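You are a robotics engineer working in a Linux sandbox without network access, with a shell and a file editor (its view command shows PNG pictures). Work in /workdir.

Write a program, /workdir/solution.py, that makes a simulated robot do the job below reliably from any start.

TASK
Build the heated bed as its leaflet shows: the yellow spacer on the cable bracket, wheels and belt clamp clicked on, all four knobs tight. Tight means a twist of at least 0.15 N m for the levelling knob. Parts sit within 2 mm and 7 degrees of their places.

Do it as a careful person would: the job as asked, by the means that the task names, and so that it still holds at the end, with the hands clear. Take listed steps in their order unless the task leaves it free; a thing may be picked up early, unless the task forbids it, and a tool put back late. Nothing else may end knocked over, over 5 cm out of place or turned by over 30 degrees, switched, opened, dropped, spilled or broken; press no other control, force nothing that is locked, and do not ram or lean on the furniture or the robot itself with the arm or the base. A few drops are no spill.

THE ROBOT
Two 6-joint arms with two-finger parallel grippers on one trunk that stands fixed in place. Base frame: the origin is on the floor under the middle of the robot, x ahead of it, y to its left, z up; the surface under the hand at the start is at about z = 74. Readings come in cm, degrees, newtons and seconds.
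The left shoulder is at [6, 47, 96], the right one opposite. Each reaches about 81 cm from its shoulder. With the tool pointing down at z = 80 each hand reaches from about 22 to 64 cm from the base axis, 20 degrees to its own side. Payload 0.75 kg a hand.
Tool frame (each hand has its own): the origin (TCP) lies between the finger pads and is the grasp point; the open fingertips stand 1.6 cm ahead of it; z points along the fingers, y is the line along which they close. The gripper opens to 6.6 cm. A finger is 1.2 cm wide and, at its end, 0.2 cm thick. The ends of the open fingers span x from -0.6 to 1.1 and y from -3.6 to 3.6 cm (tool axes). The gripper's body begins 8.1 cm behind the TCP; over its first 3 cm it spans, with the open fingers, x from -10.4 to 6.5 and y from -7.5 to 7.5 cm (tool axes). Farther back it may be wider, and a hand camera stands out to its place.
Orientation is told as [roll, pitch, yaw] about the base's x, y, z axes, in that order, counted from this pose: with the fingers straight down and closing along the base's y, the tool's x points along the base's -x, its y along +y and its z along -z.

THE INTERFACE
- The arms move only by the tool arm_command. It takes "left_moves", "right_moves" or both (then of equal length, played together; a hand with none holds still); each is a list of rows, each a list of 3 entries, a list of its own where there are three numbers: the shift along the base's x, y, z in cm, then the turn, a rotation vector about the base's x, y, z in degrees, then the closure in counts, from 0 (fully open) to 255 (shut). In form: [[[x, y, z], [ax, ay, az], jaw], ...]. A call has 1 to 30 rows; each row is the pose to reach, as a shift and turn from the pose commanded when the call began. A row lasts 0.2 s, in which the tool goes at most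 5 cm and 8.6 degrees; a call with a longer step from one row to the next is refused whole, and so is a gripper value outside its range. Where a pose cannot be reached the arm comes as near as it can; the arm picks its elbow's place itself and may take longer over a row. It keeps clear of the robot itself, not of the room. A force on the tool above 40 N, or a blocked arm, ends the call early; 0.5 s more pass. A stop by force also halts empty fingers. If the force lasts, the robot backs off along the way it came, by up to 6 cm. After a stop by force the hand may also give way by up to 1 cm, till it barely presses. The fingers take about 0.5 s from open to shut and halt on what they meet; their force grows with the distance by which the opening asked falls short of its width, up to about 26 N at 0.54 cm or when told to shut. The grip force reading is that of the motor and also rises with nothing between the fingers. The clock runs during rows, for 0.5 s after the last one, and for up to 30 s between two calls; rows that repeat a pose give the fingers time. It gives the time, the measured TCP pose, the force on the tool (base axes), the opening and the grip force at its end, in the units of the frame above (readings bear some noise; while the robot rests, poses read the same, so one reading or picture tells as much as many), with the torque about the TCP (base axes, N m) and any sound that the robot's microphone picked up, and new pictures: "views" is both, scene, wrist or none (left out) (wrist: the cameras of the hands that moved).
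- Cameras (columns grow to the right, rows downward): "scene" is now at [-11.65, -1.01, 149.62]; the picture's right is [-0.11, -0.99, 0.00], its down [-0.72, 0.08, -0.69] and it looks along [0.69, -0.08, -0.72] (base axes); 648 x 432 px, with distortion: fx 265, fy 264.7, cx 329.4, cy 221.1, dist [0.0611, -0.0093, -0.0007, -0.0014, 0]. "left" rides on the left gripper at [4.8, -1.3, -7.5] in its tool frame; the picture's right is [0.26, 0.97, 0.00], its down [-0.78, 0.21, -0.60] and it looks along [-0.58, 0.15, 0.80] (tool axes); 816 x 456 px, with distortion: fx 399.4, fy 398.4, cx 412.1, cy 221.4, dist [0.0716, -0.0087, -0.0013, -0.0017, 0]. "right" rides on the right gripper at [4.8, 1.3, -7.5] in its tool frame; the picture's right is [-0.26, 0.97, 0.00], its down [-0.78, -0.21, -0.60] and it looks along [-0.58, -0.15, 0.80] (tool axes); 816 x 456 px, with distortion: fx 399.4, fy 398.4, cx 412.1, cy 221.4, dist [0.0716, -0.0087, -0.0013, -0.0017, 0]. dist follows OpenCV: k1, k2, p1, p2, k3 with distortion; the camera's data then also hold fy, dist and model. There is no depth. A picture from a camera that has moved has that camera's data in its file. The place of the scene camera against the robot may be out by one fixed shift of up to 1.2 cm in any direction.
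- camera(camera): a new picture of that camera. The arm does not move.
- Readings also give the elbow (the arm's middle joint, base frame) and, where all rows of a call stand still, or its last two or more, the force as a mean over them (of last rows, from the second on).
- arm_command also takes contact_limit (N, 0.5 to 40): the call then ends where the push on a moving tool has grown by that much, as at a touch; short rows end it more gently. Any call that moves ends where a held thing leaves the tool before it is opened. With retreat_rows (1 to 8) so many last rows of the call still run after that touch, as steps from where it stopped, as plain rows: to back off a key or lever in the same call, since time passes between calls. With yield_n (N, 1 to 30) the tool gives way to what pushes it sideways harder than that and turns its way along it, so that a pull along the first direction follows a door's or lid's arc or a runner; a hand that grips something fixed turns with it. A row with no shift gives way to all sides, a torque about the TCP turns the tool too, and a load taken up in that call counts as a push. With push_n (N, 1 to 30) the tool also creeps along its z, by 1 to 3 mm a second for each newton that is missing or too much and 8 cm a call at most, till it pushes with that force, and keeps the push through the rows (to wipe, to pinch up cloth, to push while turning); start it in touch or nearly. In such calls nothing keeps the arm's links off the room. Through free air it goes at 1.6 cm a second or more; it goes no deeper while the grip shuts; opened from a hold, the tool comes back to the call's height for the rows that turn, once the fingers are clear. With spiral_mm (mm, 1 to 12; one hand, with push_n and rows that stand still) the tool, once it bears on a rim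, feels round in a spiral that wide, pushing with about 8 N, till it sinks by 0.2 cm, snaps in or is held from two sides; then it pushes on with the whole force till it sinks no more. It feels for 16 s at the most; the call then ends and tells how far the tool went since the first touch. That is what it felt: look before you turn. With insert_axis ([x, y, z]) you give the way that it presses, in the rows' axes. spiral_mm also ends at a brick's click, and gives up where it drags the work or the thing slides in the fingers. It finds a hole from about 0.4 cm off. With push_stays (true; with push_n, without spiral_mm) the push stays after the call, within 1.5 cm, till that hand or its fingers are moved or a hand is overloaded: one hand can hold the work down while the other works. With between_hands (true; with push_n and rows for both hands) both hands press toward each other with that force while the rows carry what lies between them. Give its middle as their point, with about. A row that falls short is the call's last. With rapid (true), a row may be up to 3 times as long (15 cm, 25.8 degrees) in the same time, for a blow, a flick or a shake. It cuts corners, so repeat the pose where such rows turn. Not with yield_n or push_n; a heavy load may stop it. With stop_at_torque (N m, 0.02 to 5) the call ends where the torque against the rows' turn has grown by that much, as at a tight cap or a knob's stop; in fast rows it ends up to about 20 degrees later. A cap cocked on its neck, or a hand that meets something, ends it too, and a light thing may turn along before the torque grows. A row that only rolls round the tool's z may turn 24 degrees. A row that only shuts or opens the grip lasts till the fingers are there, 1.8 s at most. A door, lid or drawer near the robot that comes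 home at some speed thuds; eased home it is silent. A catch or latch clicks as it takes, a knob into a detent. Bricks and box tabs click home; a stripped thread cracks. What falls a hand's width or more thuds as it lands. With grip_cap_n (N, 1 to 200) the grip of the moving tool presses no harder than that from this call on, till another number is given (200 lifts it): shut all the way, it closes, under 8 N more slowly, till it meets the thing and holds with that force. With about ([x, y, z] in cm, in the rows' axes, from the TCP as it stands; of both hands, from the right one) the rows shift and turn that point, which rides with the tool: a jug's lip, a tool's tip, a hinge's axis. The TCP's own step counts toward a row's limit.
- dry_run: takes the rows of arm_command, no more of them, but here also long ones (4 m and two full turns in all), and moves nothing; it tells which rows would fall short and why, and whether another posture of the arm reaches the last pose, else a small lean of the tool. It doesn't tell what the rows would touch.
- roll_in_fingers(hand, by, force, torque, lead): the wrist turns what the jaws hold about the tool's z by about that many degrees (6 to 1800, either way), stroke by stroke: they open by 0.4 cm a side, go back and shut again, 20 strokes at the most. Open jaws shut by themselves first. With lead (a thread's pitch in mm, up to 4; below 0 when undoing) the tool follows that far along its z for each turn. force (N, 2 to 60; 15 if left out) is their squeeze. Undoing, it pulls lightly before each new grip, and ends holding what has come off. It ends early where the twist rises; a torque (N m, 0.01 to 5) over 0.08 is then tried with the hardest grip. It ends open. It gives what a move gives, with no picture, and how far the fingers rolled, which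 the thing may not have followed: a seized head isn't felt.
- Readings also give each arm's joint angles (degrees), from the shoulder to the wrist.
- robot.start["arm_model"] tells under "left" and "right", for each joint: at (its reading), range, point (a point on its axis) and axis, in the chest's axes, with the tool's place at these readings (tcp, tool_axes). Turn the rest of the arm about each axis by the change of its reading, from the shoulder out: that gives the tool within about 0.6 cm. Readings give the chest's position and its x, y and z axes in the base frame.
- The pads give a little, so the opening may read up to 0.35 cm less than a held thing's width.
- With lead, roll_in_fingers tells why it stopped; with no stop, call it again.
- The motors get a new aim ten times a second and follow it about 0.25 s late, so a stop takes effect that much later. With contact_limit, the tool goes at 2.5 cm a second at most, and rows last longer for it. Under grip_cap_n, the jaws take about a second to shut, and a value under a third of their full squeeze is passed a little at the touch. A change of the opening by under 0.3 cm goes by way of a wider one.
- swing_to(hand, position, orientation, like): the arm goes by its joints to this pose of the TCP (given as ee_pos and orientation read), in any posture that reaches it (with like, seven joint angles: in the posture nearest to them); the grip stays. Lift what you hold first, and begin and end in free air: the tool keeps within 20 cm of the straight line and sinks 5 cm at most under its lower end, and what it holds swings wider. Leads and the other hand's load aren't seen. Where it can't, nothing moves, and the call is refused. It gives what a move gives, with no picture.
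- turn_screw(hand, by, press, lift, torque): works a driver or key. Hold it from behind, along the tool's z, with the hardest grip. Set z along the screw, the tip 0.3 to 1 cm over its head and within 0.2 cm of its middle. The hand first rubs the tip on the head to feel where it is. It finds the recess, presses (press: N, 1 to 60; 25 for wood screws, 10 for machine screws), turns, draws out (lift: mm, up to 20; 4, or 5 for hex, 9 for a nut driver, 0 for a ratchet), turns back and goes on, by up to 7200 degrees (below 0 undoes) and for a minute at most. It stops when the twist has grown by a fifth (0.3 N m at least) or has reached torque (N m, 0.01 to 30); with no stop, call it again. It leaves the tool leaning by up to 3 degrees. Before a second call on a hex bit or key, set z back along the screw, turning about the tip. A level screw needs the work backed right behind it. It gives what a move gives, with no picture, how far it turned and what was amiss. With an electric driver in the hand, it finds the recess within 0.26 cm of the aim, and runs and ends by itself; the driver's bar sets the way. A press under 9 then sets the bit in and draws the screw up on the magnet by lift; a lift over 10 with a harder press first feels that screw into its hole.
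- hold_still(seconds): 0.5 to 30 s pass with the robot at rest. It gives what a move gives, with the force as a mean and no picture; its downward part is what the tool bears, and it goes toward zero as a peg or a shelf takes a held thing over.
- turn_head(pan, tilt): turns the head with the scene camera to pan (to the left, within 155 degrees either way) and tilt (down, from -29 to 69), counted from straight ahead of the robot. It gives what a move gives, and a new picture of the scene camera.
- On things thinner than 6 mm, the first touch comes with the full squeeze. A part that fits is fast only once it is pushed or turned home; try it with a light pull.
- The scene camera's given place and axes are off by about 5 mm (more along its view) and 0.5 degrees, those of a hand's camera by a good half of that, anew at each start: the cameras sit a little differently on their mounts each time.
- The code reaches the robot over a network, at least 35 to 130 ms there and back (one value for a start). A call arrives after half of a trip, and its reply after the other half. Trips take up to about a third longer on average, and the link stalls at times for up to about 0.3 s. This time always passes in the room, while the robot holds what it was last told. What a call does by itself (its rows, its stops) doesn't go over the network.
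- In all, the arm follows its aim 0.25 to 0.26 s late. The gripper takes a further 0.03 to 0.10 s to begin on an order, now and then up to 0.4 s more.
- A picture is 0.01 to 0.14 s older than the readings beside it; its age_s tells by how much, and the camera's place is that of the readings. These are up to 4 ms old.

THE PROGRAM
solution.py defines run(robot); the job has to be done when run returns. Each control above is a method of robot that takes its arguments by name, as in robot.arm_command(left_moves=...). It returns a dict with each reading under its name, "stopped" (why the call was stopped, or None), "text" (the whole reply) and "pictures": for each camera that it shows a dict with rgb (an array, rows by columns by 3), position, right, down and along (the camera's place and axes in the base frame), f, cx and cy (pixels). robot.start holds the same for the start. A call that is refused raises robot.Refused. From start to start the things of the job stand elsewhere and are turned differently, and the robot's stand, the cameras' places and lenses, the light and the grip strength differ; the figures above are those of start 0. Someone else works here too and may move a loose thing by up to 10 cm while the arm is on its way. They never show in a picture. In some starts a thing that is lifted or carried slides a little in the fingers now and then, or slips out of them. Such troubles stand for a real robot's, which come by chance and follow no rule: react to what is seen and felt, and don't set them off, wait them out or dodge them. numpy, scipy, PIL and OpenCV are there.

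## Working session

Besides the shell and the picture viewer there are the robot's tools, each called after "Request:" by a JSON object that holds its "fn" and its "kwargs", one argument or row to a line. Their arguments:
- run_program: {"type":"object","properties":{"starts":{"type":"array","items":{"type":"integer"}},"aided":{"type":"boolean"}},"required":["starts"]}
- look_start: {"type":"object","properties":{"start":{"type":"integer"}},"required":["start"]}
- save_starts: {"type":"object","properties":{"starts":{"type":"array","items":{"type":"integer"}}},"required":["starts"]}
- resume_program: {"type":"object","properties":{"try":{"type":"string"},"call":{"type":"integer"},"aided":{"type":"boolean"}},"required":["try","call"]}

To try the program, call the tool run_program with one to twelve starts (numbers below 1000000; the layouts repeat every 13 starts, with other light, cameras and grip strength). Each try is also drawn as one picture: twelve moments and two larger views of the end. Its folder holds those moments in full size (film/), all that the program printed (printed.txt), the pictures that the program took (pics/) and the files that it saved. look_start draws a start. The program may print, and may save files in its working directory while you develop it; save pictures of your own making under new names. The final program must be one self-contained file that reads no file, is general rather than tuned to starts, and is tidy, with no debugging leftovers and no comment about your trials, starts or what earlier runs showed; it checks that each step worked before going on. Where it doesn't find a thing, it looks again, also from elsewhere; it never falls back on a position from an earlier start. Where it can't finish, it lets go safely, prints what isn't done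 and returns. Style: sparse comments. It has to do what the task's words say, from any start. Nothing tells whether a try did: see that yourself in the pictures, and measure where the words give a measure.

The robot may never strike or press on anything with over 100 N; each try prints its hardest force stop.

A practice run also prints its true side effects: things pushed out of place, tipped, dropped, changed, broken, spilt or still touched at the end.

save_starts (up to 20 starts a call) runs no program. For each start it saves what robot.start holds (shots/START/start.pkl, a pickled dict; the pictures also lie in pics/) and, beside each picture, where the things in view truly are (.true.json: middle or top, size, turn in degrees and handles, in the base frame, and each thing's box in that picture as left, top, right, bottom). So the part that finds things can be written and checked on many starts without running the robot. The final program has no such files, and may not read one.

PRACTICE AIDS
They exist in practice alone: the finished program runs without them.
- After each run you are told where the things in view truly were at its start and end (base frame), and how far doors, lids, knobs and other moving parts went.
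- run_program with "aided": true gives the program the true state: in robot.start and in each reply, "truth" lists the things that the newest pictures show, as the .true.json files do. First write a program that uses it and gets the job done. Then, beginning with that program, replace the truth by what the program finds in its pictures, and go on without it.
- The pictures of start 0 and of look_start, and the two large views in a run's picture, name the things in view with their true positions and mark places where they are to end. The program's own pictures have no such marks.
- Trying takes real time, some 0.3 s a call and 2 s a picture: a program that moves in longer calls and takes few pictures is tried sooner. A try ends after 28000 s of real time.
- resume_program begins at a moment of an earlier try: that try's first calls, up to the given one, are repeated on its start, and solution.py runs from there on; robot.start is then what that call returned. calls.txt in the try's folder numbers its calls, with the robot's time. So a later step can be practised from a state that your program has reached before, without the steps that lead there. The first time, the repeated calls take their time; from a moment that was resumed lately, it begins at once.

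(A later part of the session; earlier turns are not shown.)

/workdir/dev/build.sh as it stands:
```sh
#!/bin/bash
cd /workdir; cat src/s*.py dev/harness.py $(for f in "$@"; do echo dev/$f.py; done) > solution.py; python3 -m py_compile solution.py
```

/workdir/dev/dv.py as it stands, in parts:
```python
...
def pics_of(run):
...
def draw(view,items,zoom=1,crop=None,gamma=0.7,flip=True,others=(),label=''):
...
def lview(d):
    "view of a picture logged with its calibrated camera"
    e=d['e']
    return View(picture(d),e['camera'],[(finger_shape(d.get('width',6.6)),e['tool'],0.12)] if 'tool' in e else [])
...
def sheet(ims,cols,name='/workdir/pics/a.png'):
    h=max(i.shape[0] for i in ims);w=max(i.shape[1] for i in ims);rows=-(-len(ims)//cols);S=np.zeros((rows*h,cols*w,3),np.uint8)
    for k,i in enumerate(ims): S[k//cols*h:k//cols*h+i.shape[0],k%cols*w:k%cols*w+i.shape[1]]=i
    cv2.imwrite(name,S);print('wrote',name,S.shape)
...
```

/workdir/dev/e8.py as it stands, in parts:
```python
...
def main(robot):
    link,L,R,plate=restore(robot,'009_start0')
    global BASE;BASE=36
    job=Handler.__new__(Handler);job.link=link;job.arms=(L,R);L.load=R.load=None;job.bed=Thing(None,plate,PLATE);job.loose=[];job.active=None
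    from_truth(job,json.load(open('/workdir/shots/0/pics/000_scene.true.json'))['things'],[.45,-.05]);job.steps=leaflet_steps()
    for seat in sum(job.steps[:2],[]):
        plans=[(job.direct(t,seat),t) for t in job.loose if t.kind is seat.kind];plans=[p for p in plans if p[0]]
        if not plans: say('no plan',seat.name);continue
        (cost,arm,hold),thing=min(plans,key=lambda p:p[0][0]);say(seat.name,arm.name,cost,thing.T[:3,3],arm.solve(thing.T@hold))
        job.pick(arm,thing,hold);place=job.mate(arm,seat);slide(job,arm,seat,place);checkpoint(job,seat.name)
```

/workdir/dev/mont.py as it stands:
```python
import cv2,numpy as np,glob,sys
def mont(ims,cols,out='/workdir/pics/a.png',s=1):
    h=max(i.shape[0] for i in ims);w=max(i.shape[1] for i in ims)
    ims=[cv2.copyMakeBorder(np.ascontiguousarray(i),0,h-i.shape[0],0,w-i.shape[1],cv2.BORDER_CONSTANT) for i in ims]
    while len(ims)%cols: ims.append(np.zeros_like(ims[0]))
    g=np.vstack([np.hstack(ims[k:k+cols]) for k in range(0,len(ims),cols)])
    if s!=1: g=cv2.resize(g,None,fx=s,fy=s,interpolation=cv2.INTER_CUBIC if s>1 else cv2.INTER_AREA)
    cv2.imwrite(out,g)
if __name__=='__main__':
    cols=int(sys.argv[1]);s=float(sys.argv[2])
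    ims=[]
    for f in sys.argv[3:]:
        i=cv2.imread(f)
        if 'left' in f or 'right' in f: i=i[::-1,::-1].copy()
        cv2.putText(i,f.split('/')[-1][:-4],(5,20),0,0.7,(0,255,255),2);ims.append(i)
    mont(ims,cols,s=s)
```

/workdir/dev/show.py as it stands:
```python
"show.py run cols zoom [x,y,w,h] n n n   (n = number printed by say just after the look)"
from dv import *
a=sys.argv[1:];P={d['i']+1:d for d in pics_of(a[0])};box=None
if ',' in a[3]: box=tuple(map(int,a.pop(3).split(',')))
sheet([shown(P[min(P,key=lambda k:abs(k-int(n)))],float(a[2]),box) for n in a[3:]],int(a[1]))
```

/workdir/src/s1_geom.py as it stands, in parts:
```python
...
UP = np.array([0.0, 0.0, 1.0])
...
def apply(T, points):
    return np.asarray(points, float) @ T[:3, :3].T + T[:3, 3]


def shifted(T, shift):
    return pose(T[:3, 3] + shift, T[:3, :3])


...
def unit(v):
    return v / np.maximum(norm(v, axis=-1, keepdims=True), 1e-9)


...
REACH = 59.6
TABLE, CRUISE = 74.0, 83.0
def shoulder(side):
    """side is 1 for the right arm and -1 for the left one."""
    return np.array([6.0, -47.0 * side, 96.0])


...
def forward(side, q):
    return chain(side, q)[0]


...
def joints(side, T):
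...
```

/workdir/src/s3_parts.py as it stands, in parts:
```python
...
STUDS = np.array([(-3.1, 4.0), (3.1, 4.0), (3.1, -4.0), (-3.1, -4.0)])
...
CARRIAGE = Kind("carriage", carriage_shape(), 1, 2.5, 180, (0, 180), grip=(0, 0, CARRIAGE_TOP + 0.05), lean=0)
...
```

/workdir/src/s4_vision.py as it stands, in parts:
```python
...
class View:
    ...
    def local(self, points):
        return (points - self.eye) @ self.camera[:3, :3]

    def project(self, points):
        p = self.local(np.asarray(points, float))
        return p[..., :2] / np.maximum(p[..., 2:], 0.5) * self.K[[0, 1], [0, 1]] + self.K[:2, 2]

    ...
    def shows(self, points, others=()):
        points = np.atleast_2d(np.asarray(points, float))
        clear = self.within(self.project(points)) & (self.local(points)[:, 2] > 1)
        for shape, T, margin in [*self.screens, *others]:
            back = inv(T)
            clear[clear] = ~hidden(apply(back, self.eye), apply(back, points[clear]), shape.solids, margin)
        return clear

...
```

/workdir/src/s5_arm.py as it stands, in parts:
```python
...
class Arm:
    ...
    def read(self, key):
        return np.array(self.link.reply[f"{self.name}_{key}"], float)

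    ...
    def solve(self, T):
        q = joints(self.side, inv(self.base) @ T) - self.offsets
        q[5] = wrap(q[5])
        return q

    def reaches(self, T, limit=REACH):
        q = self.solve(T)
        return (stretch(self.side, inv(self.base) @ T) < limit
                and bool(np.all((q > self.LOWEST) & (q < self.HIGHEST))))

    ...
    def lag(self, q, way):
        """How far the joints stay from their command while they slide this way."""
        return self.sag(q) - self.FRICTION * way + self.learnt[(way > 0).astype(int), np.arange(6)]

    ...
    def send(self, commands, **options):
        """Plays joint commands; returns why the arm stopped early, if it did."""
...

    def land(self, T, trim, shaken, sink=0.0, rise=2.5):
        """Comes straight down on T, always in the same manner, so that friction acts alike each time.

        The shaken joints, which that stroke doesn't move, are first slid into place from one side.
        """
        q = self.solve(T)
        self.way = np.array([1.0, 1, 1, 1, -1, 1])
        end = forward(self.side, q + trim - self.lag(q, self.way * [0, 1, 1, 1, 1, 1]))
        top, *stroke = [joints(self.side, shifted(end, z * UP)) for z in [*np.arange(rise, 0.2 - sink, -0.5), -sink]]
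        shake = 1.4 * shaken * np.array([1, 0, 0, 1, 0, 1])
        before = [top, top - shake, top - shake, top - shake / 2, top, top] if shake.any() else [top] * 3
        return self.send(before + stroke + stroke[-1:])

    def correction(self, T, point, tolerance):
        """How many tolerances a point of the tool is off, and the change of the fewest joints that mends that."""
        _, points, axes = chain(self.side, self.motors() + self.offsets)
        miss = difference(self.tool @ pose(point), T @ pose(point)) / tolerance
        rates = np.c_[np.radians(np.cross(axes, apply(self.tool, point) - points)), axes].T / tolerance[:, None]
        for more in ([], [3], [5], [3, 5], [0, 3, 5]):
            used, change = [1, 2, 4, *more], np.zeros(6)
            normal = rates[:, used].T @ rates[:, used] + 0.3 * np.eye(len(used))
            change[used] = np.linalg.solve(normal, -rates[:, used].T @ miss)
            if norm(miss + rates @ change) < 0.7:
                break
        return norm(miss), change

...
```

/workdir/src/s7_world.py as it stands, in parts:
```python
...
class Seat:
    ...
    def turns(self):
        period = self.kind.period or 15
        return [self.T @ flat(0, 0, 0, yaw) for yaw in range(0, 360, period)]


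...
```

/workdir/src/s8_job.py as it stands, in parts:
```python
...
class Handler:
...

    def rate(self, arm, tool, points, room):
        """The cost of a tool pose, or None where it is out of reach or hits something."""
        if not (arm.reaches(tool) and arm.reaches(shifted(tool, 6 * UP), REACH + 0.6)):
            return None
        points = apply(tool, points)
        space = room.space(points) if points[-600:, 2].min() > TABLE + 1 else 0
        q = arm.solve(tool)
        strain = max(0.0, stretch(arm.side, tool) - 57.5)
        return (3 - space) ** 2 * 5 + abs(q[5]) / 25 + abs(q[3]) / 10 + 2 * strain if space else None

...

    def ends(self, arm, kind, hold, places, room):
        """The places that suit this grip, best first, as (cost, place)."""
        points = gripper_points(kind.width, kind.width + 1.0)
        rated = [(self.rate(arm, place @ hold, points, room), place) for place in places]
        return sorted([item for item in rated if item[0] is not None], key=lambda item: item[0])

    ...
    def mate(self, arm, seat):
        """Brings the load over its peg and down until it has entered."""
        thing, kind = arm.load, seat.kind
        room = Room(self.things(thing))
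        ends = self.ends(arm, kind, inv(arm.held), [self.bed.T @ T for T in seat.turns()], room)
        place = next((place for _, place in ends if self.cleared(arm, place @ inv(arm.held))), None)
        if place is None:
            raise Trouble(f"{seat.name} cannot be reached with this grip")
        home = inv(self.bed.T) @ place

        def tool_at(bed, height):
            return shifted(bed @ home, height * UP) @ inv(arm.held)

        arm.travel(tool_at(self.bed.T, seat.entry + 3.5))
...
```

```bash
cd /workdir && cat runs/015_start0/out.txt
```

```text
[2] [54.5, -14.5, 76.3] 0 58.38300801603151
[9] .5       mean [-0.5   0.05 -0.93] std mm [0.53 0.38 0.53] z [-1.02 -0.92 -0.9  -1.   -0.93 -0.91 -0.86]
[16] .5 in    mean [-0.77  0.05 -1.24] std mm [0.37 0.83 0.19] z [-1.28 -1.24 -1.24 -1.23 -1.22 -1.22 -1.23]
[23] .5 in2   mean [-0.8   0.17 -1.25] std mm [0.39 0.29 0.28] z [-1.2  -1.26 -1.28 -1.22 -1.28 -1.26 -1.25]
[30] .5 out   mean [-0.44  0.06 -0.92] std mm [0.41 0.46 0.54] z [-0.89 -0.87 -0.86 -0.96 -0.94 -0.94 -1.03]
[37] .3       mean [-0.53  0.06 -0.96] std mm [0.58 0.24 0.63] z [-1.04 -0.94 -0.94 -0.95 -0.9  -1.05 -0.87]
[44] .7       mean [-0.51  0.15 -0.94] std mm [0.26 0.6  0.71] z [-0.96 -0.95 -0.95 -0.86 -1.07 -0.93 -0.84]
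[51] .5 long  mean [-0.5   0.08 -0.93] std mm [0.73 0.38 1.  ] z [-0.8  -0.86 -0.89 -0.91 -0.94 -1.14 -0.94]
[58] 1.0      mean [-0.55  0.08 -0.97] std mm [0.54 0.62 1.09] z [-0.82 -1.02 -0.97 -1.06 -0.84 -1.14 -0.92]
[65] ease     mean [-0.54 -0.1  -0.95] std mm [0.38 0.48 0.75] z [-1.07 -0.96 -0.94 -0.99 -0.99 -0.87 -0.83]
[67] [56, -38, 76.3] 0 50.80428746670895
[74] .5       mean [-0.58 -0.17 -0.81] std mm [0.51 0.96 0.39] z [-0.8  -0.84 -0.75 -0.83 -0.86 -0.77 -0.85]
[81] .5 in    mean [-0.91  0.01 -1.01] std mm [0.38 0.3  0.24] z [-1.02 -1.02 -1.01 -1.05 -0.97 -1.02 -0.98]
[88] .5 in2   mean [-0.92  0.03 -0.99] std mm [0.23 0.56 0.3 ] z [-0.97 -0.94 -1.02 -1.02 -1.01 -0.96 -1.01]
[95] .5 out   mean [-0.45  0.07 -0.67] std mm [0.46 0.52 0.46] z [-0.62 -0.67 -0.74 -0.61 -0.65 -0.71 -0.7 ]
[102] .3       mean [-0.61  0.05 -0.79] std mm [0.52 0.51 0.54] z [-0.73 -0.86 -0.76 -0.83 -0.85 -0.76 -0.72]
[109] .7       mean [-0.53 -0.06 -0.75] std mm [0.5  0.3  0.53] z [-0.71 -0.82 -0.79 -0.81 -0.74 -0.72 -0.66]
[116] .5 long  mean [-0.44 -0.   -0.69] std mm [0.27 0.31 0.27] z [-0.72 -0.66 -0.72 -0.67 -0.66 -0.71 -0.66]
[123] 1.0      mean [-0.51 -0.07 -0.75] std mm [0.53 0.35 0.46] z [-0.69 -0.77 -0.75 -0.76 -0.68 -0.79 -0.81]
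[130] ease     mean [-0.56 -0.18 -0.79] std mm [0.68 0.51 0.53] z [-0.73 -0.81 -0.74 -0.83 -0.87 -0.83 -0.72]
[132] [35, -20, 76.3] 0 39.62417980223692
[139] .5       mean [-0.52  0.06 -0.54] std mm [0.72 0.15 0.37] z [-0.5  -0.56 -0.5  -0.58 -0.56 -0.51 -0.6 ]
[146] .5 in    mean [-0.83  0.08 -0.7 ] std mm [0.36 0.49 0.29] z [-0.72 -0.74 -0.72 -0.7  -0.72 -0.69 -0.64]
[153] .5 in2   mean [-0.87  0.07 -0.72] std mm [0.39 0.26 0.42] z [-0.73 -0.65 -0.69 -0.77 -0.76 -0.75 -0.69]
[160] .5 out   mean [-0.34  0.02 -0.46] std mm [0.16 0.22 0.3 ] z [-0.43 -0.44 -0.5  -0.49 -0.5  -0.44 -0.43]
[167] .3       mean [-0.51  0.   -0.58] std mm [0.4  0.23 0.23] z [-0.54 -0.58 -0.56 -0.57 -0.58 -0.62 -0.59]
[174] .7       mean [-0.49 -0.05 -0.56] std mm [0.66 0.47 0.34] z [-0.63 -0.59 -0.55 -0.55 -0.55 -0.52 -0.53]
[181] .5 long  mean [-0.39 -0.01 -0.51] std mm [0.26 0.37 0.51] z [-0.53 -0.46 -0.48 -0.44 -0.48 -0.58 -0.57]
[188] 1.0      mean [-0.34 -0.02 -0.45] std mm [0.27 0.42 0.29] z [-0.45 -0.48 -0.45 -0.42 -0.4  -0.48 -0.46]
[195] ease     mean [-0.41  0.14 -0.52] std mm [0.48 0.26 0.44] z [-0.52 -0.45 -0.5  -0.47 -0.59 -0.55 -0.53]
[197] [63, -14, 76.3] 20 59.038962443645175
[204] .5       mean [-0.72  0.2  -1.3 ] std mm [0.59 0.42 1.63] z [-1.25 -1.6  -1.28 -1.33 -1.35 -1.28 -1.  ]
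[211] .5 in    mean [-0.85  0.13 -1.18] std mm [0.32 0.42 1.12] z [-1.32 -1.18 -1.13 -0.97 -1.15 -1.33 -1.19]
[218] .5 in2   mean [-0.77  0.03 -1.19] std mm [0.22 0.31 0.91] z [-1.05 -1.1  -1.16 -1.33 -1.26 -1.23 -1.19]
[225] .5 out   mean [-0.59 -0.12 -1.07] std mm [0.8  0.41 0.76] z [-0.99 -1.05 -1.15 -1.21 -1.09 -1.02 -0.99]
[232] .3       mean [-0.67 -0.03 -1.25] std mm [0.94 0.95 1.53] z [-0.96 -1.1  -1.32 -1.34 -1.31 -1.44 -1.3 ]
[239] .7       mean [-0.66  0.13 -1.24] std mm [0.64 0.68 1.14] z [-1.29 -1.17 -1.22 -1.32 -1.01 -1.37 -1.32]
[246] .5 long  mean [-0.63  0.02 -1.1 ] std mm [0.61 0.62 0.92] z [-1.06 -1.21 -1.23 -1.16 -1.09 -0.98 -1.  ]
[253] 1.0      mean [-0.61 -0.09 -1.04] std mm [0.57 0.36 0.75] z [-0.97 -1.12 -0.9  -1.07 -1.03 -1.13 -1.03]
[260] ease     mean [-0.66  0.03 -1.1 ] std mm [0.53 0.38 0.54] z [-1.12 -1.13 -1.02 -1.15 -1.07 -1.03 -1.17]
```

```bash
cd /workdir
python3 - <<'EOF'
p='src/s5_arm.py';s=open(p).read()
a=s.index('    def land(self');b=s.index('    def correction')
new='''    def land(self, T, trim, shaken, sink=0.0, rise=2.5):
        """Comes down on T, always in the same manner, so that friction acts alike each time.

        Near the table, where the elbow would hardly move, the stroke slants outward. The shaken joints, which
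        the stroke doesn't move, are first slid into place from one side.
        """
        q = self.solve(T)
        low = T[2, 3] < TABLE + 3.5
        back = UP - 0.22 * low * unit((T[:3, 3] - shoulder(self.side)) * [1, 1, 0])
        self.way = np.array([1.0, 1, -1 if low else 1, 1, -1, 1])
        end = forward(self.side, q + trim - self.lag(q, self.way * [0, 1, 1, 1, 1, 1]))
        heights = [*np.arange(rise, 0.2 - sink, -0.5), -sink]
        top, *stroke = [joints(self.side, shifted(end, z * back)) for z in heights]
        shake = 1.4 * shaken * np.array([1, 0, 0, 1, 0, 1])
        before = [top, top - shake, top - shake, top - shake / 2, top, top] if shake.any() else [top] * 3
        return self.send(before + stroke + stroke[-1:])

'''
s=s[:a]+new+s[b:];open(p,'w').write(s)
p='src/s8_job.py';s=open(p).read()
s=s.replace('''    def rate(self, arm, tool, points, room):
        """The cost of a tool pose, or None where it is out of reach or hits something."""
        if not (arm.reaches(tool) and arm.reaches(shifted(tool, 6 * UP), REACH + 0.6)):
            return None
        points = apply(tool, points)
''','''    def rate(self, arm, tool, points, room, slack=0.0):
        """The cost of a tool pose, or None where it is out of reach or hits something."""
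        if not (arm.reaches(tool, REACH - 0.3 + slack) and arm.reaches(shifted(tool, 6 * UP), REACH + 0.4 + slack)):
            return None
        points = apply(tool, points) + slack * UP
''')
s=s.replace("def ends(self, arm, kind, hold, places, room):","def ends(self, arm, kind, hold, places, room, slack=0.0):")
s=s.replace("self.rate(arm, place @ hold, points, room), place)","self.rate(arm, place @ hold, points, room, slack), place)")
s=s.replace("[self.bed.T @ T for T in seat.turns()], room)\n        place = next","[self.bed.T @ T for T in seat.turns()], room, 0.5)\n        place = next")
open(p,'w').write(s)
p='dev/e8.py';s=open(p).read()
s=s.replace("for seat in sum(job.steps[:2],[]):","go(job,3)\ndef go(job,n):\n  for seat in sum(job.steps[:n],[]):\n    if not seat.filled:")
open(p,'w').write(s)
EOF
dev/build.sh e4 h2 e8
```

```text
(no output)
```

Request:
{"fn": "resume_program", "kwargs": {
  "try": "009_start0",
  "call": 36
}}

```text
start 0: the program ran to its end; ended at 338 s after 137 calls; force stops 0; side effects: none; picture: runs/016_start0/film.png
truly, at the start (base frame, cm): heated bed plate middle [36.0, 4.5, 75.8], turned -91.0 degrees; cable bracket middle [53.1, 14.9, 74.7], turned -87.0 degrees; short bed spacer middle [57.4, 9.3, 74.7], turned -109.0 degrees; tall bed spacer middle [60.5, -21.3, 74.9], turned -31.0 degrees; tall bed spacer middle [52.4, 4.3, 74.9], turned 23.0 degrees; tall bed spacer middle [47.5, -18.6, 74.9], turned -135.0 degrees; bed carriage middle [44.9, 32.7, 76.2], turned -95.0 degrees; rail wheel middle [43.4, -12.3, 74.5], turned -124.0 degrees; rail wheel middle [34.3, -12.8, 74.5], turned 86.0 degrees; rail wheel middle [49.9, -24.7, 74.5], turned -108.0 degrees; rail wheel middle [43.2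, -26.3, 74.5], turned -156.0 degrees; belt clamp middle [54.5, -28.5, 74.7], turned -38.0 degrees; levelling knob middle [26.0, -23.7, 74.7], turned -173.0 degrees; levelling knob middle [24.5, -33.2, 74.7], turned 155.0 degrees; levelling knob middle [60.3, -7.2, 74.7], turned 77.0 degrees; levelling knob middle [37.8, -37.1, 74.7], turned -100.0 degrees
truly, at the end (base frame, cm): heated bed plate middle [36.0, 4.5, 75.8], turned -91.0 degrees; cable bracket middle [46.5, 11.3, 75.0], turned -91.0 degrees; bed carriage middle [36.0, 4.5, 77.1], turned -90.0 degrees; rail wheel middle [43.4, -12.3, 74.5], turned -124.0 degrees; rail wheel middle [34.3, -12.8, 74.5], turned 86.0 degrees; rail wheel middle [49.9, -24.7, 74.5], turned -108.0 degrees; rail wheel middle [43.2, -26.3, 74.5], turned -156.0 degrees; belt clamp middle [54.5, -28.5, 74.7], turned -38.0 degrees; levelling knob middle [26.0, -23.7, 74.7], turned -173.0 degrees; levelling knob middle [24.5, -33.2, 74.7], turned 155.0 degrees; levelling knob middle [60.3, -7.2, 74.7], turned 77.0 degrees; levelling knob middle [37.8, -37.1, 74.7], turned -100.0 degrees; carriage rest middle [39.2, 24.1, 74.9], turned -102.0 degrees; new hotend middle [10.8, -68.2, 76.4], turned -180.0 degrees; heated bed leaflet middle [76.0, -10.4, 87.3], turned -88.0 degrees; hotend rest middle [8.0, -67.5, 75.2], turned 180.0 degrees
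```

```bash
cd /workdir && cat runs/016_start0/out.txt | cut -c1-130
```

```text
[0] the bracket left 10.267529801776185 [51.57 16.25 74.  ] [34.74 62.44 44.52 -2.73 70.78 42.53]
[2]   track bracket [ 0.01 -0.07  0.04  0.09  0.41  0.12] 0.82 92
[3]    land [-0.02 -0.05  0.    0.46 -0.02 -0.01] 0.4 [ 0.   -0.01  0.03  0.   -0.02  0.  ]
[4]   gripped 2.11 tips [ 0.07 -0.1   0.01]
[7]   load [-0.06 -0.03  0.   -0.12 -0.22  0.16] 0.71 90
[7]   bed [ 0.02  0.28  0.   -0.   -0.    0.02] 0.98 14
[8]    land [ 0.03 -0.14 -0.    0.06 -0.16 -0.38] 2.0 [ 0.   -0.04  0.11 -0.2   0.18  0.  ]
[9]    land [-0.04  0.01  0.02  0.44  0.06 -0.15] 0.7 [ 0.    0.05 -0.06  0.   -0.06  0.  ]
[10]   load [ 0.   -0.   -0.01 -0.21 -0.04 -0.08] 0.73 90
[10]   bed [ 0.02 -0.08 -0.02  0.03 -0.08 -0.06] 0.91 28
[10]    land [-0.08  0.1   0.03  0.61  0.11  0.01] 1.8 [ 0.    0.05 -0.08  0.   -0.24  0.  ]
[11]    land [-0.05  0.04 -0.05  0.61  0.11  0.11] 1.0 [ 0.   -0.05 -0.03  0.   -0.1   0.  ]
[12]    land [ 0.01 -0.1   0.02  0.12 -0.12  0.17] 1.4 [ 0.   -0.03  0.11 -0.17  0.06  0.  ]
[13]    land [ 0.06  0.11  0.06  0.43 -0.3   0.09] 1.8 [ 0.    0.06 -0.01  0.31 -0.1   0.  ]
[14]    land [ 0.04  0.03  0.01  0.31 -0.11  0.29] 0.7 [ 0.   -0.01  0.05  0.12 -0.05  0.  ]
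[15]   peck [-0.04  0.03  2.55  0.21 -0.01  0.17] [-0.4 -0.1  1.8] IN
[16]   slid [ 0.04 -0.08  0.03  0.   -0.11  0.23] [-1.1  0.8  6.9]
[20]   bed [-0.01 -0.06 -0.    0.1  -0.04  0.03] 0.87 53
[20]   track bracket [ 0.02 -0.09 -0.02  0.26  0.43  0.63] 0.87 52
[20]  seat the bracket [ 0.03  0.04 -0.02 -0.35  0.29  0.6 ]
[20] CHECK 56 the bracket t 111.7
[20] the yellow spacer left 29.836189284039335 [57.85  9.25 74.  ] [  37.4    64.96   40.63   -4.91   61.92 -155.75]
[23]   track yellow spacer [ 0.14  0.01  0.18 -0.39  0.51 -0.  ] 0.89 65
[24]    land [-0.12 -0.16 -0.2  -0.21 -0.28 -0.34] 1.7 [ 0.   -0.17 -0.03 -0.51  0.24  0.  ]
[25]    land [-0.09 -0.03 -0.02  0.09 -0.26 -0.26] 0.5 [ 0.    0.05 -0.14  0.    0.03  0.  ]
[26]   gripped 1.48 tips [ 0.13 -0.15  0.13]
[30]   load [ 0.1  -0.05  0.03 -0.63 -0.52 -0.1 ] 0.84 57
[30]   bed [-0.02  0.04  0.04  0.18 -0.2   0.06] 0.56 217
[31]    land [ 0.02 -0.14  0.01 -0.04 -0.46 -0.1 ] 2.0 [ 0.   -0.01  0.1  -0.24  0.15  0.  ]
[32]    land [ 0.05 -0.02 -0.05  0.17 -0.51 -0.16] 0.8 [ 0.   -0.05  0.04  0.    0.13  0.  ]
[33]   load [-0.    0.    0.    0.01 -0.09  0.  ] 0.82 57
[33]   bed [ 0.02  0.01  0.06  0.11 -0.1   0.02] 0.54 169
[33]    land [ 0.03 -0.03 -0.04  0.16 -0.67 -0.18] 0.7 [ 0.   -0.04  0.02  0.    0.12  0.  ]
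[34]   peck [ 0.07 -0.05  2.98  0.16 -0.67 -0.18] [-0.2  1.6  9.4] BLOCKED
[36]   load [ 0.   -0.    0.    0.04  0.08  0.01] 0.82 57
[36]   bed [-0.05  0.03  0.04  0.18 -0.14  0.22] 0.53 168
[36]    land [ 0.07 -0.05 -0.13  0.2  -0.47 -0.3 ] 1.4 [ 0.   -0.16  0.1   0.    0.23  0.  ]
[37]    land [-0.01 -0.06  0.02  0.33 -0.19 -0.26] 0.9 [ 0.    0.    0.04 -0.13  0.01  0.  ]
[38]   peck [ 0.03 -0.05  2.48  0.26 -0.26 -0.27] [ 1.8 -1.5  2.8] IN
[39]   slid [ 0.1  -0.08  0.05  0.12 -0.4  -0.1 ] [ 2.9 -3.9  7.9]
[43]   bed [ 0.03 -0.09  0.01  0.1  -0.09 -0.27] 0.66 249
[43]   track yellow spacer [ 0.07 -0.1   0.13 -0.01 -0.63 -0.  ] 0.91 55
[43]  seat the yellow spacer [ -0.03  -0.01   0.22   0.58  -0.82 135.26]
[43] CHECK 79 the yellow spacer t 157.3
[43] orange spacer 1 right 6.920874506442536 [ 47.95 -18.65  74.  ] [35.32 46.63 76.28 -2.37 57.8   0.61]
[46]   track orange spacer [-0.09 -0.21  0.   -0.09 -0.57  0.  ] 0.92 68
[47]    land [-0.1   0.05 -0.07 -0.44  0.28  0.34] 0.8 [ 0.   -0.09  0.01  0.   -0.1   0.  ]
[48]   gripped 1.43 tips [-0.04  0.05 -0.07]
[51]   load [-0.11 -0.06  0.04  0.86 -0.37  0.01] 0.71 65
[51]   bed [-0.11 -0.1  -0.06  0.13  0.03  0.06] 0.53 197
[52]    land [-0.1   0.22  0.11 -0.2  -0.19  0.38] 3.5 [ 0.    0.05  0.12 -0.58  0.06  0.  ]
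[53]    land [-0.03  0.07  0.03 -0.55 -0.28  0.29] 1.1 [ 0.    0.01  0.05 -0.17 -0.    0.  ]
[54]    land [-0.06 -0.14 -0.21 -0.76 -0.37  0.17] 2.5 [ 0.   -0.13 -0.15  0.14 -0.08  0.  ]
[55]    land [ 0.06 -0.03  0.09 -0.6  -0.5   0.19] 1.2 [ 0.    0.07  0.03  0.18 -0.04  0.  ]
[56]    land [ 0.08  0.01  0.09 -0.54 -0.42  0.09] 1.3 [0.   0.05 0.09 0.14 0.02 0.  ]
[57]   load [ 0.   -0.01 -0.01  0.36 -0.01  0.  ] 0.7 66
[57]   bed [-0.01  0.02 -0.04  0.13  0.03  0.  ] 0.5 148
[57]    land [ 0.09 -0.01  0.08 -0.78 -0.68  0.09] 1.5 [0.   0.04 0.08 0.21 0.01 0.  ]
[58]    land [ 0.01 -0.02  0.04 -0.65 -0.53  0.08] 0.5 [ 0.    0.04 -0.01  0.   -0.05  0.  ]
[59]   peck [ 0.06  0.03  2.71 -0.66 -0.54  0.04] [-0.7  0.9  2.7] IN
[60]   slid [ 0.07  0.05 -0.02 -0.19 -0.33  0.09] [4.3 5.9 7.3]
[64]   bed [ 0.03  0.01 -0.03  0.04  0.11  0.02] 0.61 170
[64]   track orange spacer [ 0.02 -0.02  0.22  0.1  -0.56 -0.  ] 0.92 54
[64]  seat orange spacer 1 [  0.02  -0.02   0.16   0.45   0.36 -30.02]
[64] CHECK 100 orange spacer 1 t 199.4
[64] orange spacer 2 right 15.85131579577795 [ 60.95 -21.35  74.  ] [26.08 60.43 48.76 -1.54 61.56 -7.98]
[66]   track orange spacer [-0.12 -0.3  -0.06 -0.12 -0.79  0.  ] 0.9 69
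[67]    land [-0.   -0.19 -0.07 -0.22  0.04 -0.05] 1.0 [ 0.   -0.01 -0.09  0.44 -0.06  0.  ]
[68]    land [ 0.04 -0.06  0.02  0.14  0.05 -0.5 ] 0.5 [0.   0.01 0.   0.   0.01 0.  ]
[69]   gripped 1.41 tips [0.15 0.03 0.1 ]
[73]   load [-0.19 -0.09  0.1   0.02  0.62 -0.  ] 0.79 62
[73]   bed [ 0.04  0.23  0.05 -0.01  0.09 -0.06] 0.73 504
[74]    land [-0.11 -0.01 -0.17 -0.37 -0.1   0.05] 1.8 [ 0.   -0.2  -0.01 -0.34  0.03  0.  ]
[75]    land [-0.02  0.07 -0.07 -0.23 -0.28  0.13] 1.1 [ 0.   -0.11  0.02  0.    0.21  0.  ]
[76]    land [-0.07 -0.02  0.01 -0.32 -0.23  0.14] 1.1 [ 0.    0.04 -0.05 -0.21 -0.07  0.  ]
[77]    land [-0.    0.06  0.07 -0.04 -0.38  0.33] 0.9 [ 0.    0.08 -0.01  0.    0.09  0.  ]
[78]   load [ 0.    0.   -0.   -0.02  0.02  0.  ] 0.79 62
[78]   bed [-0.03  0.04  0.04  0.05  0.05  0.01] 0.7 451
[78]    land [ 0.03  0.02  0.09 -0.12 -0.31  0.32] 0.7 [ 0.    0.08  0.04  0.   -0.07  0.  ]
[79]   peck [ 0.02  0.02  2.75 -0.13 -0.34  0.37] [0.7 0.5 2.9] IN
[80]   slid [ 0.04  0.06 -0.17 -0.1  -0.25  0.09] [-2.5 -2.2  9.9]
[84]   bed [ 0.02 -0.06  0.02  0.    0.05 -0.06] 0.64 903
[84]   track orange spacer [-0.04 -0.09  0.09  0.52 -0.83 -0.  ] 0.88 56
[84]  seat orange spacer 2 [ 0.03 -0.05  0.13  1.06 -0.16 90.06]
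[84] CHECK 120 orange spacer 2 t 235.2
[84] orange spacer 3 left 22.621767208642904 [52.85  4.25 74.  ] [42.52 63.72 42.78 -1.2  60.23  9.98]
[87]   track orange spacer [ 0.02 -0.01  0.04 -0.53 -0.89 -0.  ] 0.9 69
[88]    land [-0.04  0.01 -0.25  0.29  0.13  0.03] 1.7 [ 0.   -0.24  0.01  0.    0.09  0.  ]
[89]    land [-0.01  0.03  0.03  0.24  0.05  0.03] 0.3 [ 0.    0.05 -0.02  0.   -0.1   0.  ]
[90]   gripped 1.43 tips [ 0.17 -0.22  0.17]
[94]   load [ 0.01 -0.05 -0.04  0.66 -1.43 -0.1 ] 0.74 65
[94]   bed [ 0.05  0.01 -0.   -0.06  0.04  0.13] 0.84 580
[95]    land [ 0.1   0.05 -0.25  0.23  0.02  0.39] 2.1 [ 0.   -0.43  0.12  0.57  0.17  0.  ]
[96]    land [ 0.06 -0.04 -0.08 -0.33  0.12  1.  ] 1.1 [ 0.   -0.16  0.05  0.    0.21  0.  ]
[97]    land [ 0.05  0.02 -0.02 -0.33  0.12  1.  ] 0.8 [ 0.   -0.03 -0.01  0.26  0.08  0.  ]
[98]   load [ 0.   -0.    0.    0.05  0.02 -0.01] 0.74 64
[98]   bed [ 0.03  0.05 -0.    0.01  0.01  0.  ] 0.82 450
[98]    land [ 0.03 -0.03 -0.03 -0.41  0.2   1.  ] 0.6 [ 0.   -0.07  0.02  0.    0.11  0.  ]
[99]   peck [-0.05  0.02  2.59 -0.33  0.27  1.09] [ 0.6 -0.3  2.5] IN
[100]   slid [ 0.04  0.09  0.02  0.2  -0.16  0.11] [-4.3  8.4 20.5]
[104]   bed [-0.03 -0.05 -0.02 -0.01  0.06 -0.07] 0.83 839
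[104]   track orange spacer [-0.04  0.06  0.16 -0.71 -0.65 -0.  ] 0.85 59
[104]  seat orange spacer 3 [-0.11 -0.03  0.16 -0.04 -1.05 90.07]
[104] CHECK 140 orange spacer 3 t 271.3
[104] the carriage left 4.252858594150508 [45.35 32.65 75.15] [ 20.18  31.55 103.62   0.57  46.47 -71.09]
[106]   track carriage [ 0.09 -0.15  0.05 -6.01  1.19  0.25] 0.78 148
[108]   track carriage [-0.02  0.   -0.   -0.17  0.1  -0.03] 0.73 138
[109]    land [ 0.24  0.12 -0.03 -0.21 -0.55  0.92] 1.5 [ 0.   -0.07  0.08  0.4   0.45  0.  ]
[110]    land [ 0.02  0.17 -0.05 -0.11 -0.06  1.07] 1.1 [ 0.    0.01 -0.12  0.43  0.18 -0.61]
[111]    land [-0.05  0.02 -0.03 -0.39  0.14  0.75] 0.5 [ 0.   -0.01 -0.07  0.    0.01  0.  ]
[112]   gripped 2.52 tips [ 0.09 -0.06 -0.02]
[116]   load [-0.04 -0.07 -0.01 -0.78 -0.1  -0.09] 0.64 61
[116]   bed [-0.07 -0.43 -0.    0.08  0.    0.11] 0.96 38
[117]    land [-0.03 -0.11 -0.13 -0.14 -0.14 -0.04] 1.8 [ 0.   -0.2   0.12 -0.24  0.16  0.  ]
[118]    land [-0.02  0.06 -0.11  0.16 -0.21  0.06] 1.0 [ 0.   -0.08 -0.08  0.    0.04  0.  ]
[119]    land [ 0.    0.03 -0.09  0.35 -0.1   0.07] 0.7 [ 0.   -0.09 -0.01  0.    0.03  0.  ]
[120]   load [-0.09 -0.17  0.13 -1.58  2.24 -0.53] 0.42 61
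[120]   bed [ 0.01  0.34  0.02  0.3  -0.07  0.12] 0.88 63
[120]    land [-0.18 -0.39 -0.24  2.39 -1.59  0.47] 6.6 [-0.48 -0.48  0.45  0.22  0.25 -1.01]
[121]    land [ 0.12  0.01 -0.04  2.1  -1.43  0.27] 2.2 [-0.07 -0.14  0.19  0.49 -0.03 -0.54]
[122]    land [-0.04 -0.08 -0.02  1.89 -1.25  0.07] 1.6 [-0.24 -0.1   0.16  0.39 -0.05 -0.46]
[123]    land [ 0.09  0.07 -0.    1.67 -0.87  0.27] 2.0 [ 0.   -0.05  0.09  0.34 -0.11 -0.4 ]
[124]    land [ 0.    0.09 -0.01  1.58 -0.8  -0.33] 1.8 [ 0.   -0.02  0.01  0.16 -0.18  0.25]
[125]   peck [ 0.06 -0.01  1.64  1.38 -0.9  -0.23] [-1.4  3.9 11.9] BLOCKED
[127]   load [ 0.09  0.2   0.13  0.02 -3.3   1.95] 0.7 61
[127]   bed [ 0.03 -0.01 -0.01  0.16 -0.07 -0.13] 0.88 69
[127]    land [ 0.23  0.05 -0.13 -1.74 -0.83 -2.05] 7.7 [-0.07 -0.08 -0.07  0.76  0.42  1.62]
[128]    land [-0.04  0.06 -0.02 -1.61 -0.31 -0.33] 1.7 [ 0.    0.12 -0.27  0.    0.14  0.33]
[129]    land [-0.08 -0.02 -0.01 -1.92 -0.24 -0.03] 1.4 [ 0.01  0.11 -0.24 -0.24  0.22  0.14]
[130]    land [ 0.06  0.06 -0.05 -1.61 -0.41 -0.03] 1.4 [ 0.    0.07 -0.23  0.21  0.28  0.  ]
[131]    land [-0.02  0.03 -0.01 -1.44 -0.1   0.28] 1.2 [ 0.    0.1  -0.21  0.    0.15 -0.26]
[132]   peck [ 0.01 -0.    0.98 -1.54 -0.2   0.36] [ 1.5 -1.4  0.9] IN
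[133]   slid [-0.02  0.11  0.02  0.05 -0.14  0.27] [-8.4 11.2  5.6]
[137]   bed [-0.05  0.03 -0.04  0.16 -0.05 -0.04] 0.8 248
[137]   track carriage [-0.03  0.1  -0.02 -0.17 -0.45  0.32] 0.73 136
[137]  seat the carriage [-0.06  0.02 -0.02  0.52 -0.01  0.36]
[137] CHECK 173 the carriage t 337.6
```

```bash
cd /workdir/dev && python3 show.py 016 2 1 108 116 120 127 137 43
```

```text
wrote /workdir/pics/a.png (1368, 1632, 3)
```

View /workdir/pics/a.png

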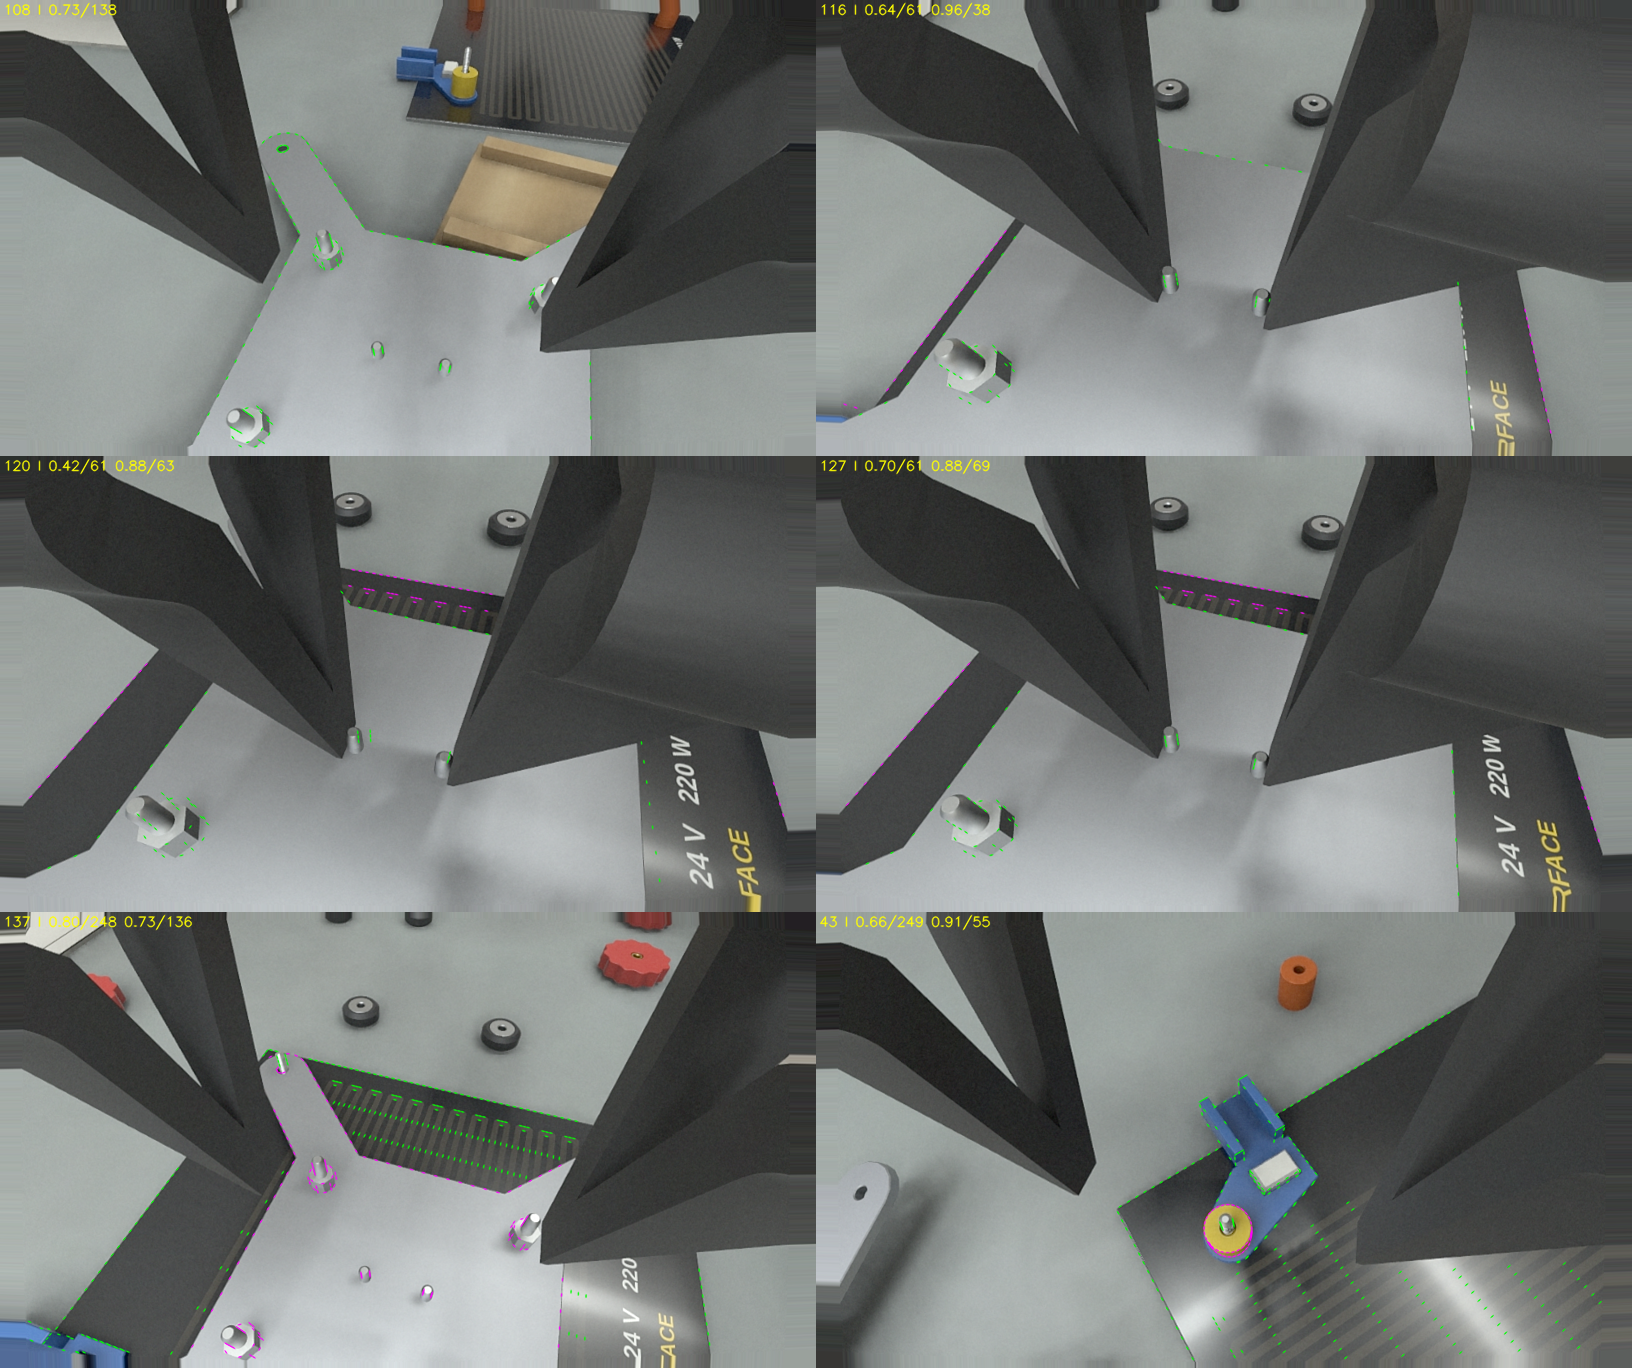

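```bash
cd /workdir/dev && cat > an9.py <<'EOF'
from dv import *
P={d['i']+1:d for d in pics_of('016')}
ims=[]
for n,k in ((127,0),(137,1),(108,0)):
    d=P[n];v=lview(d);T=d['e']['fits'][k][0]
    for p in [*STUDS,(0,1.1),(0,-1.1)]:
        q=apply(T,[*p,1.1])
        if v.shows(q)[0]:
            c=v.project(q);h=int(1.3*400/v.local(q)[2]);ims.append(draw(v,[(CARRIAGE.shape,T)],300/(2*h),(int(c[0]-h),int(c[1]-h),2*h,2*h),label=f'{n} {p}'))
sheet(ims,5)
EOF
python3 an9.py
```

```text
wrote /workdir/pics/a.png (900, 1500, 3)
```

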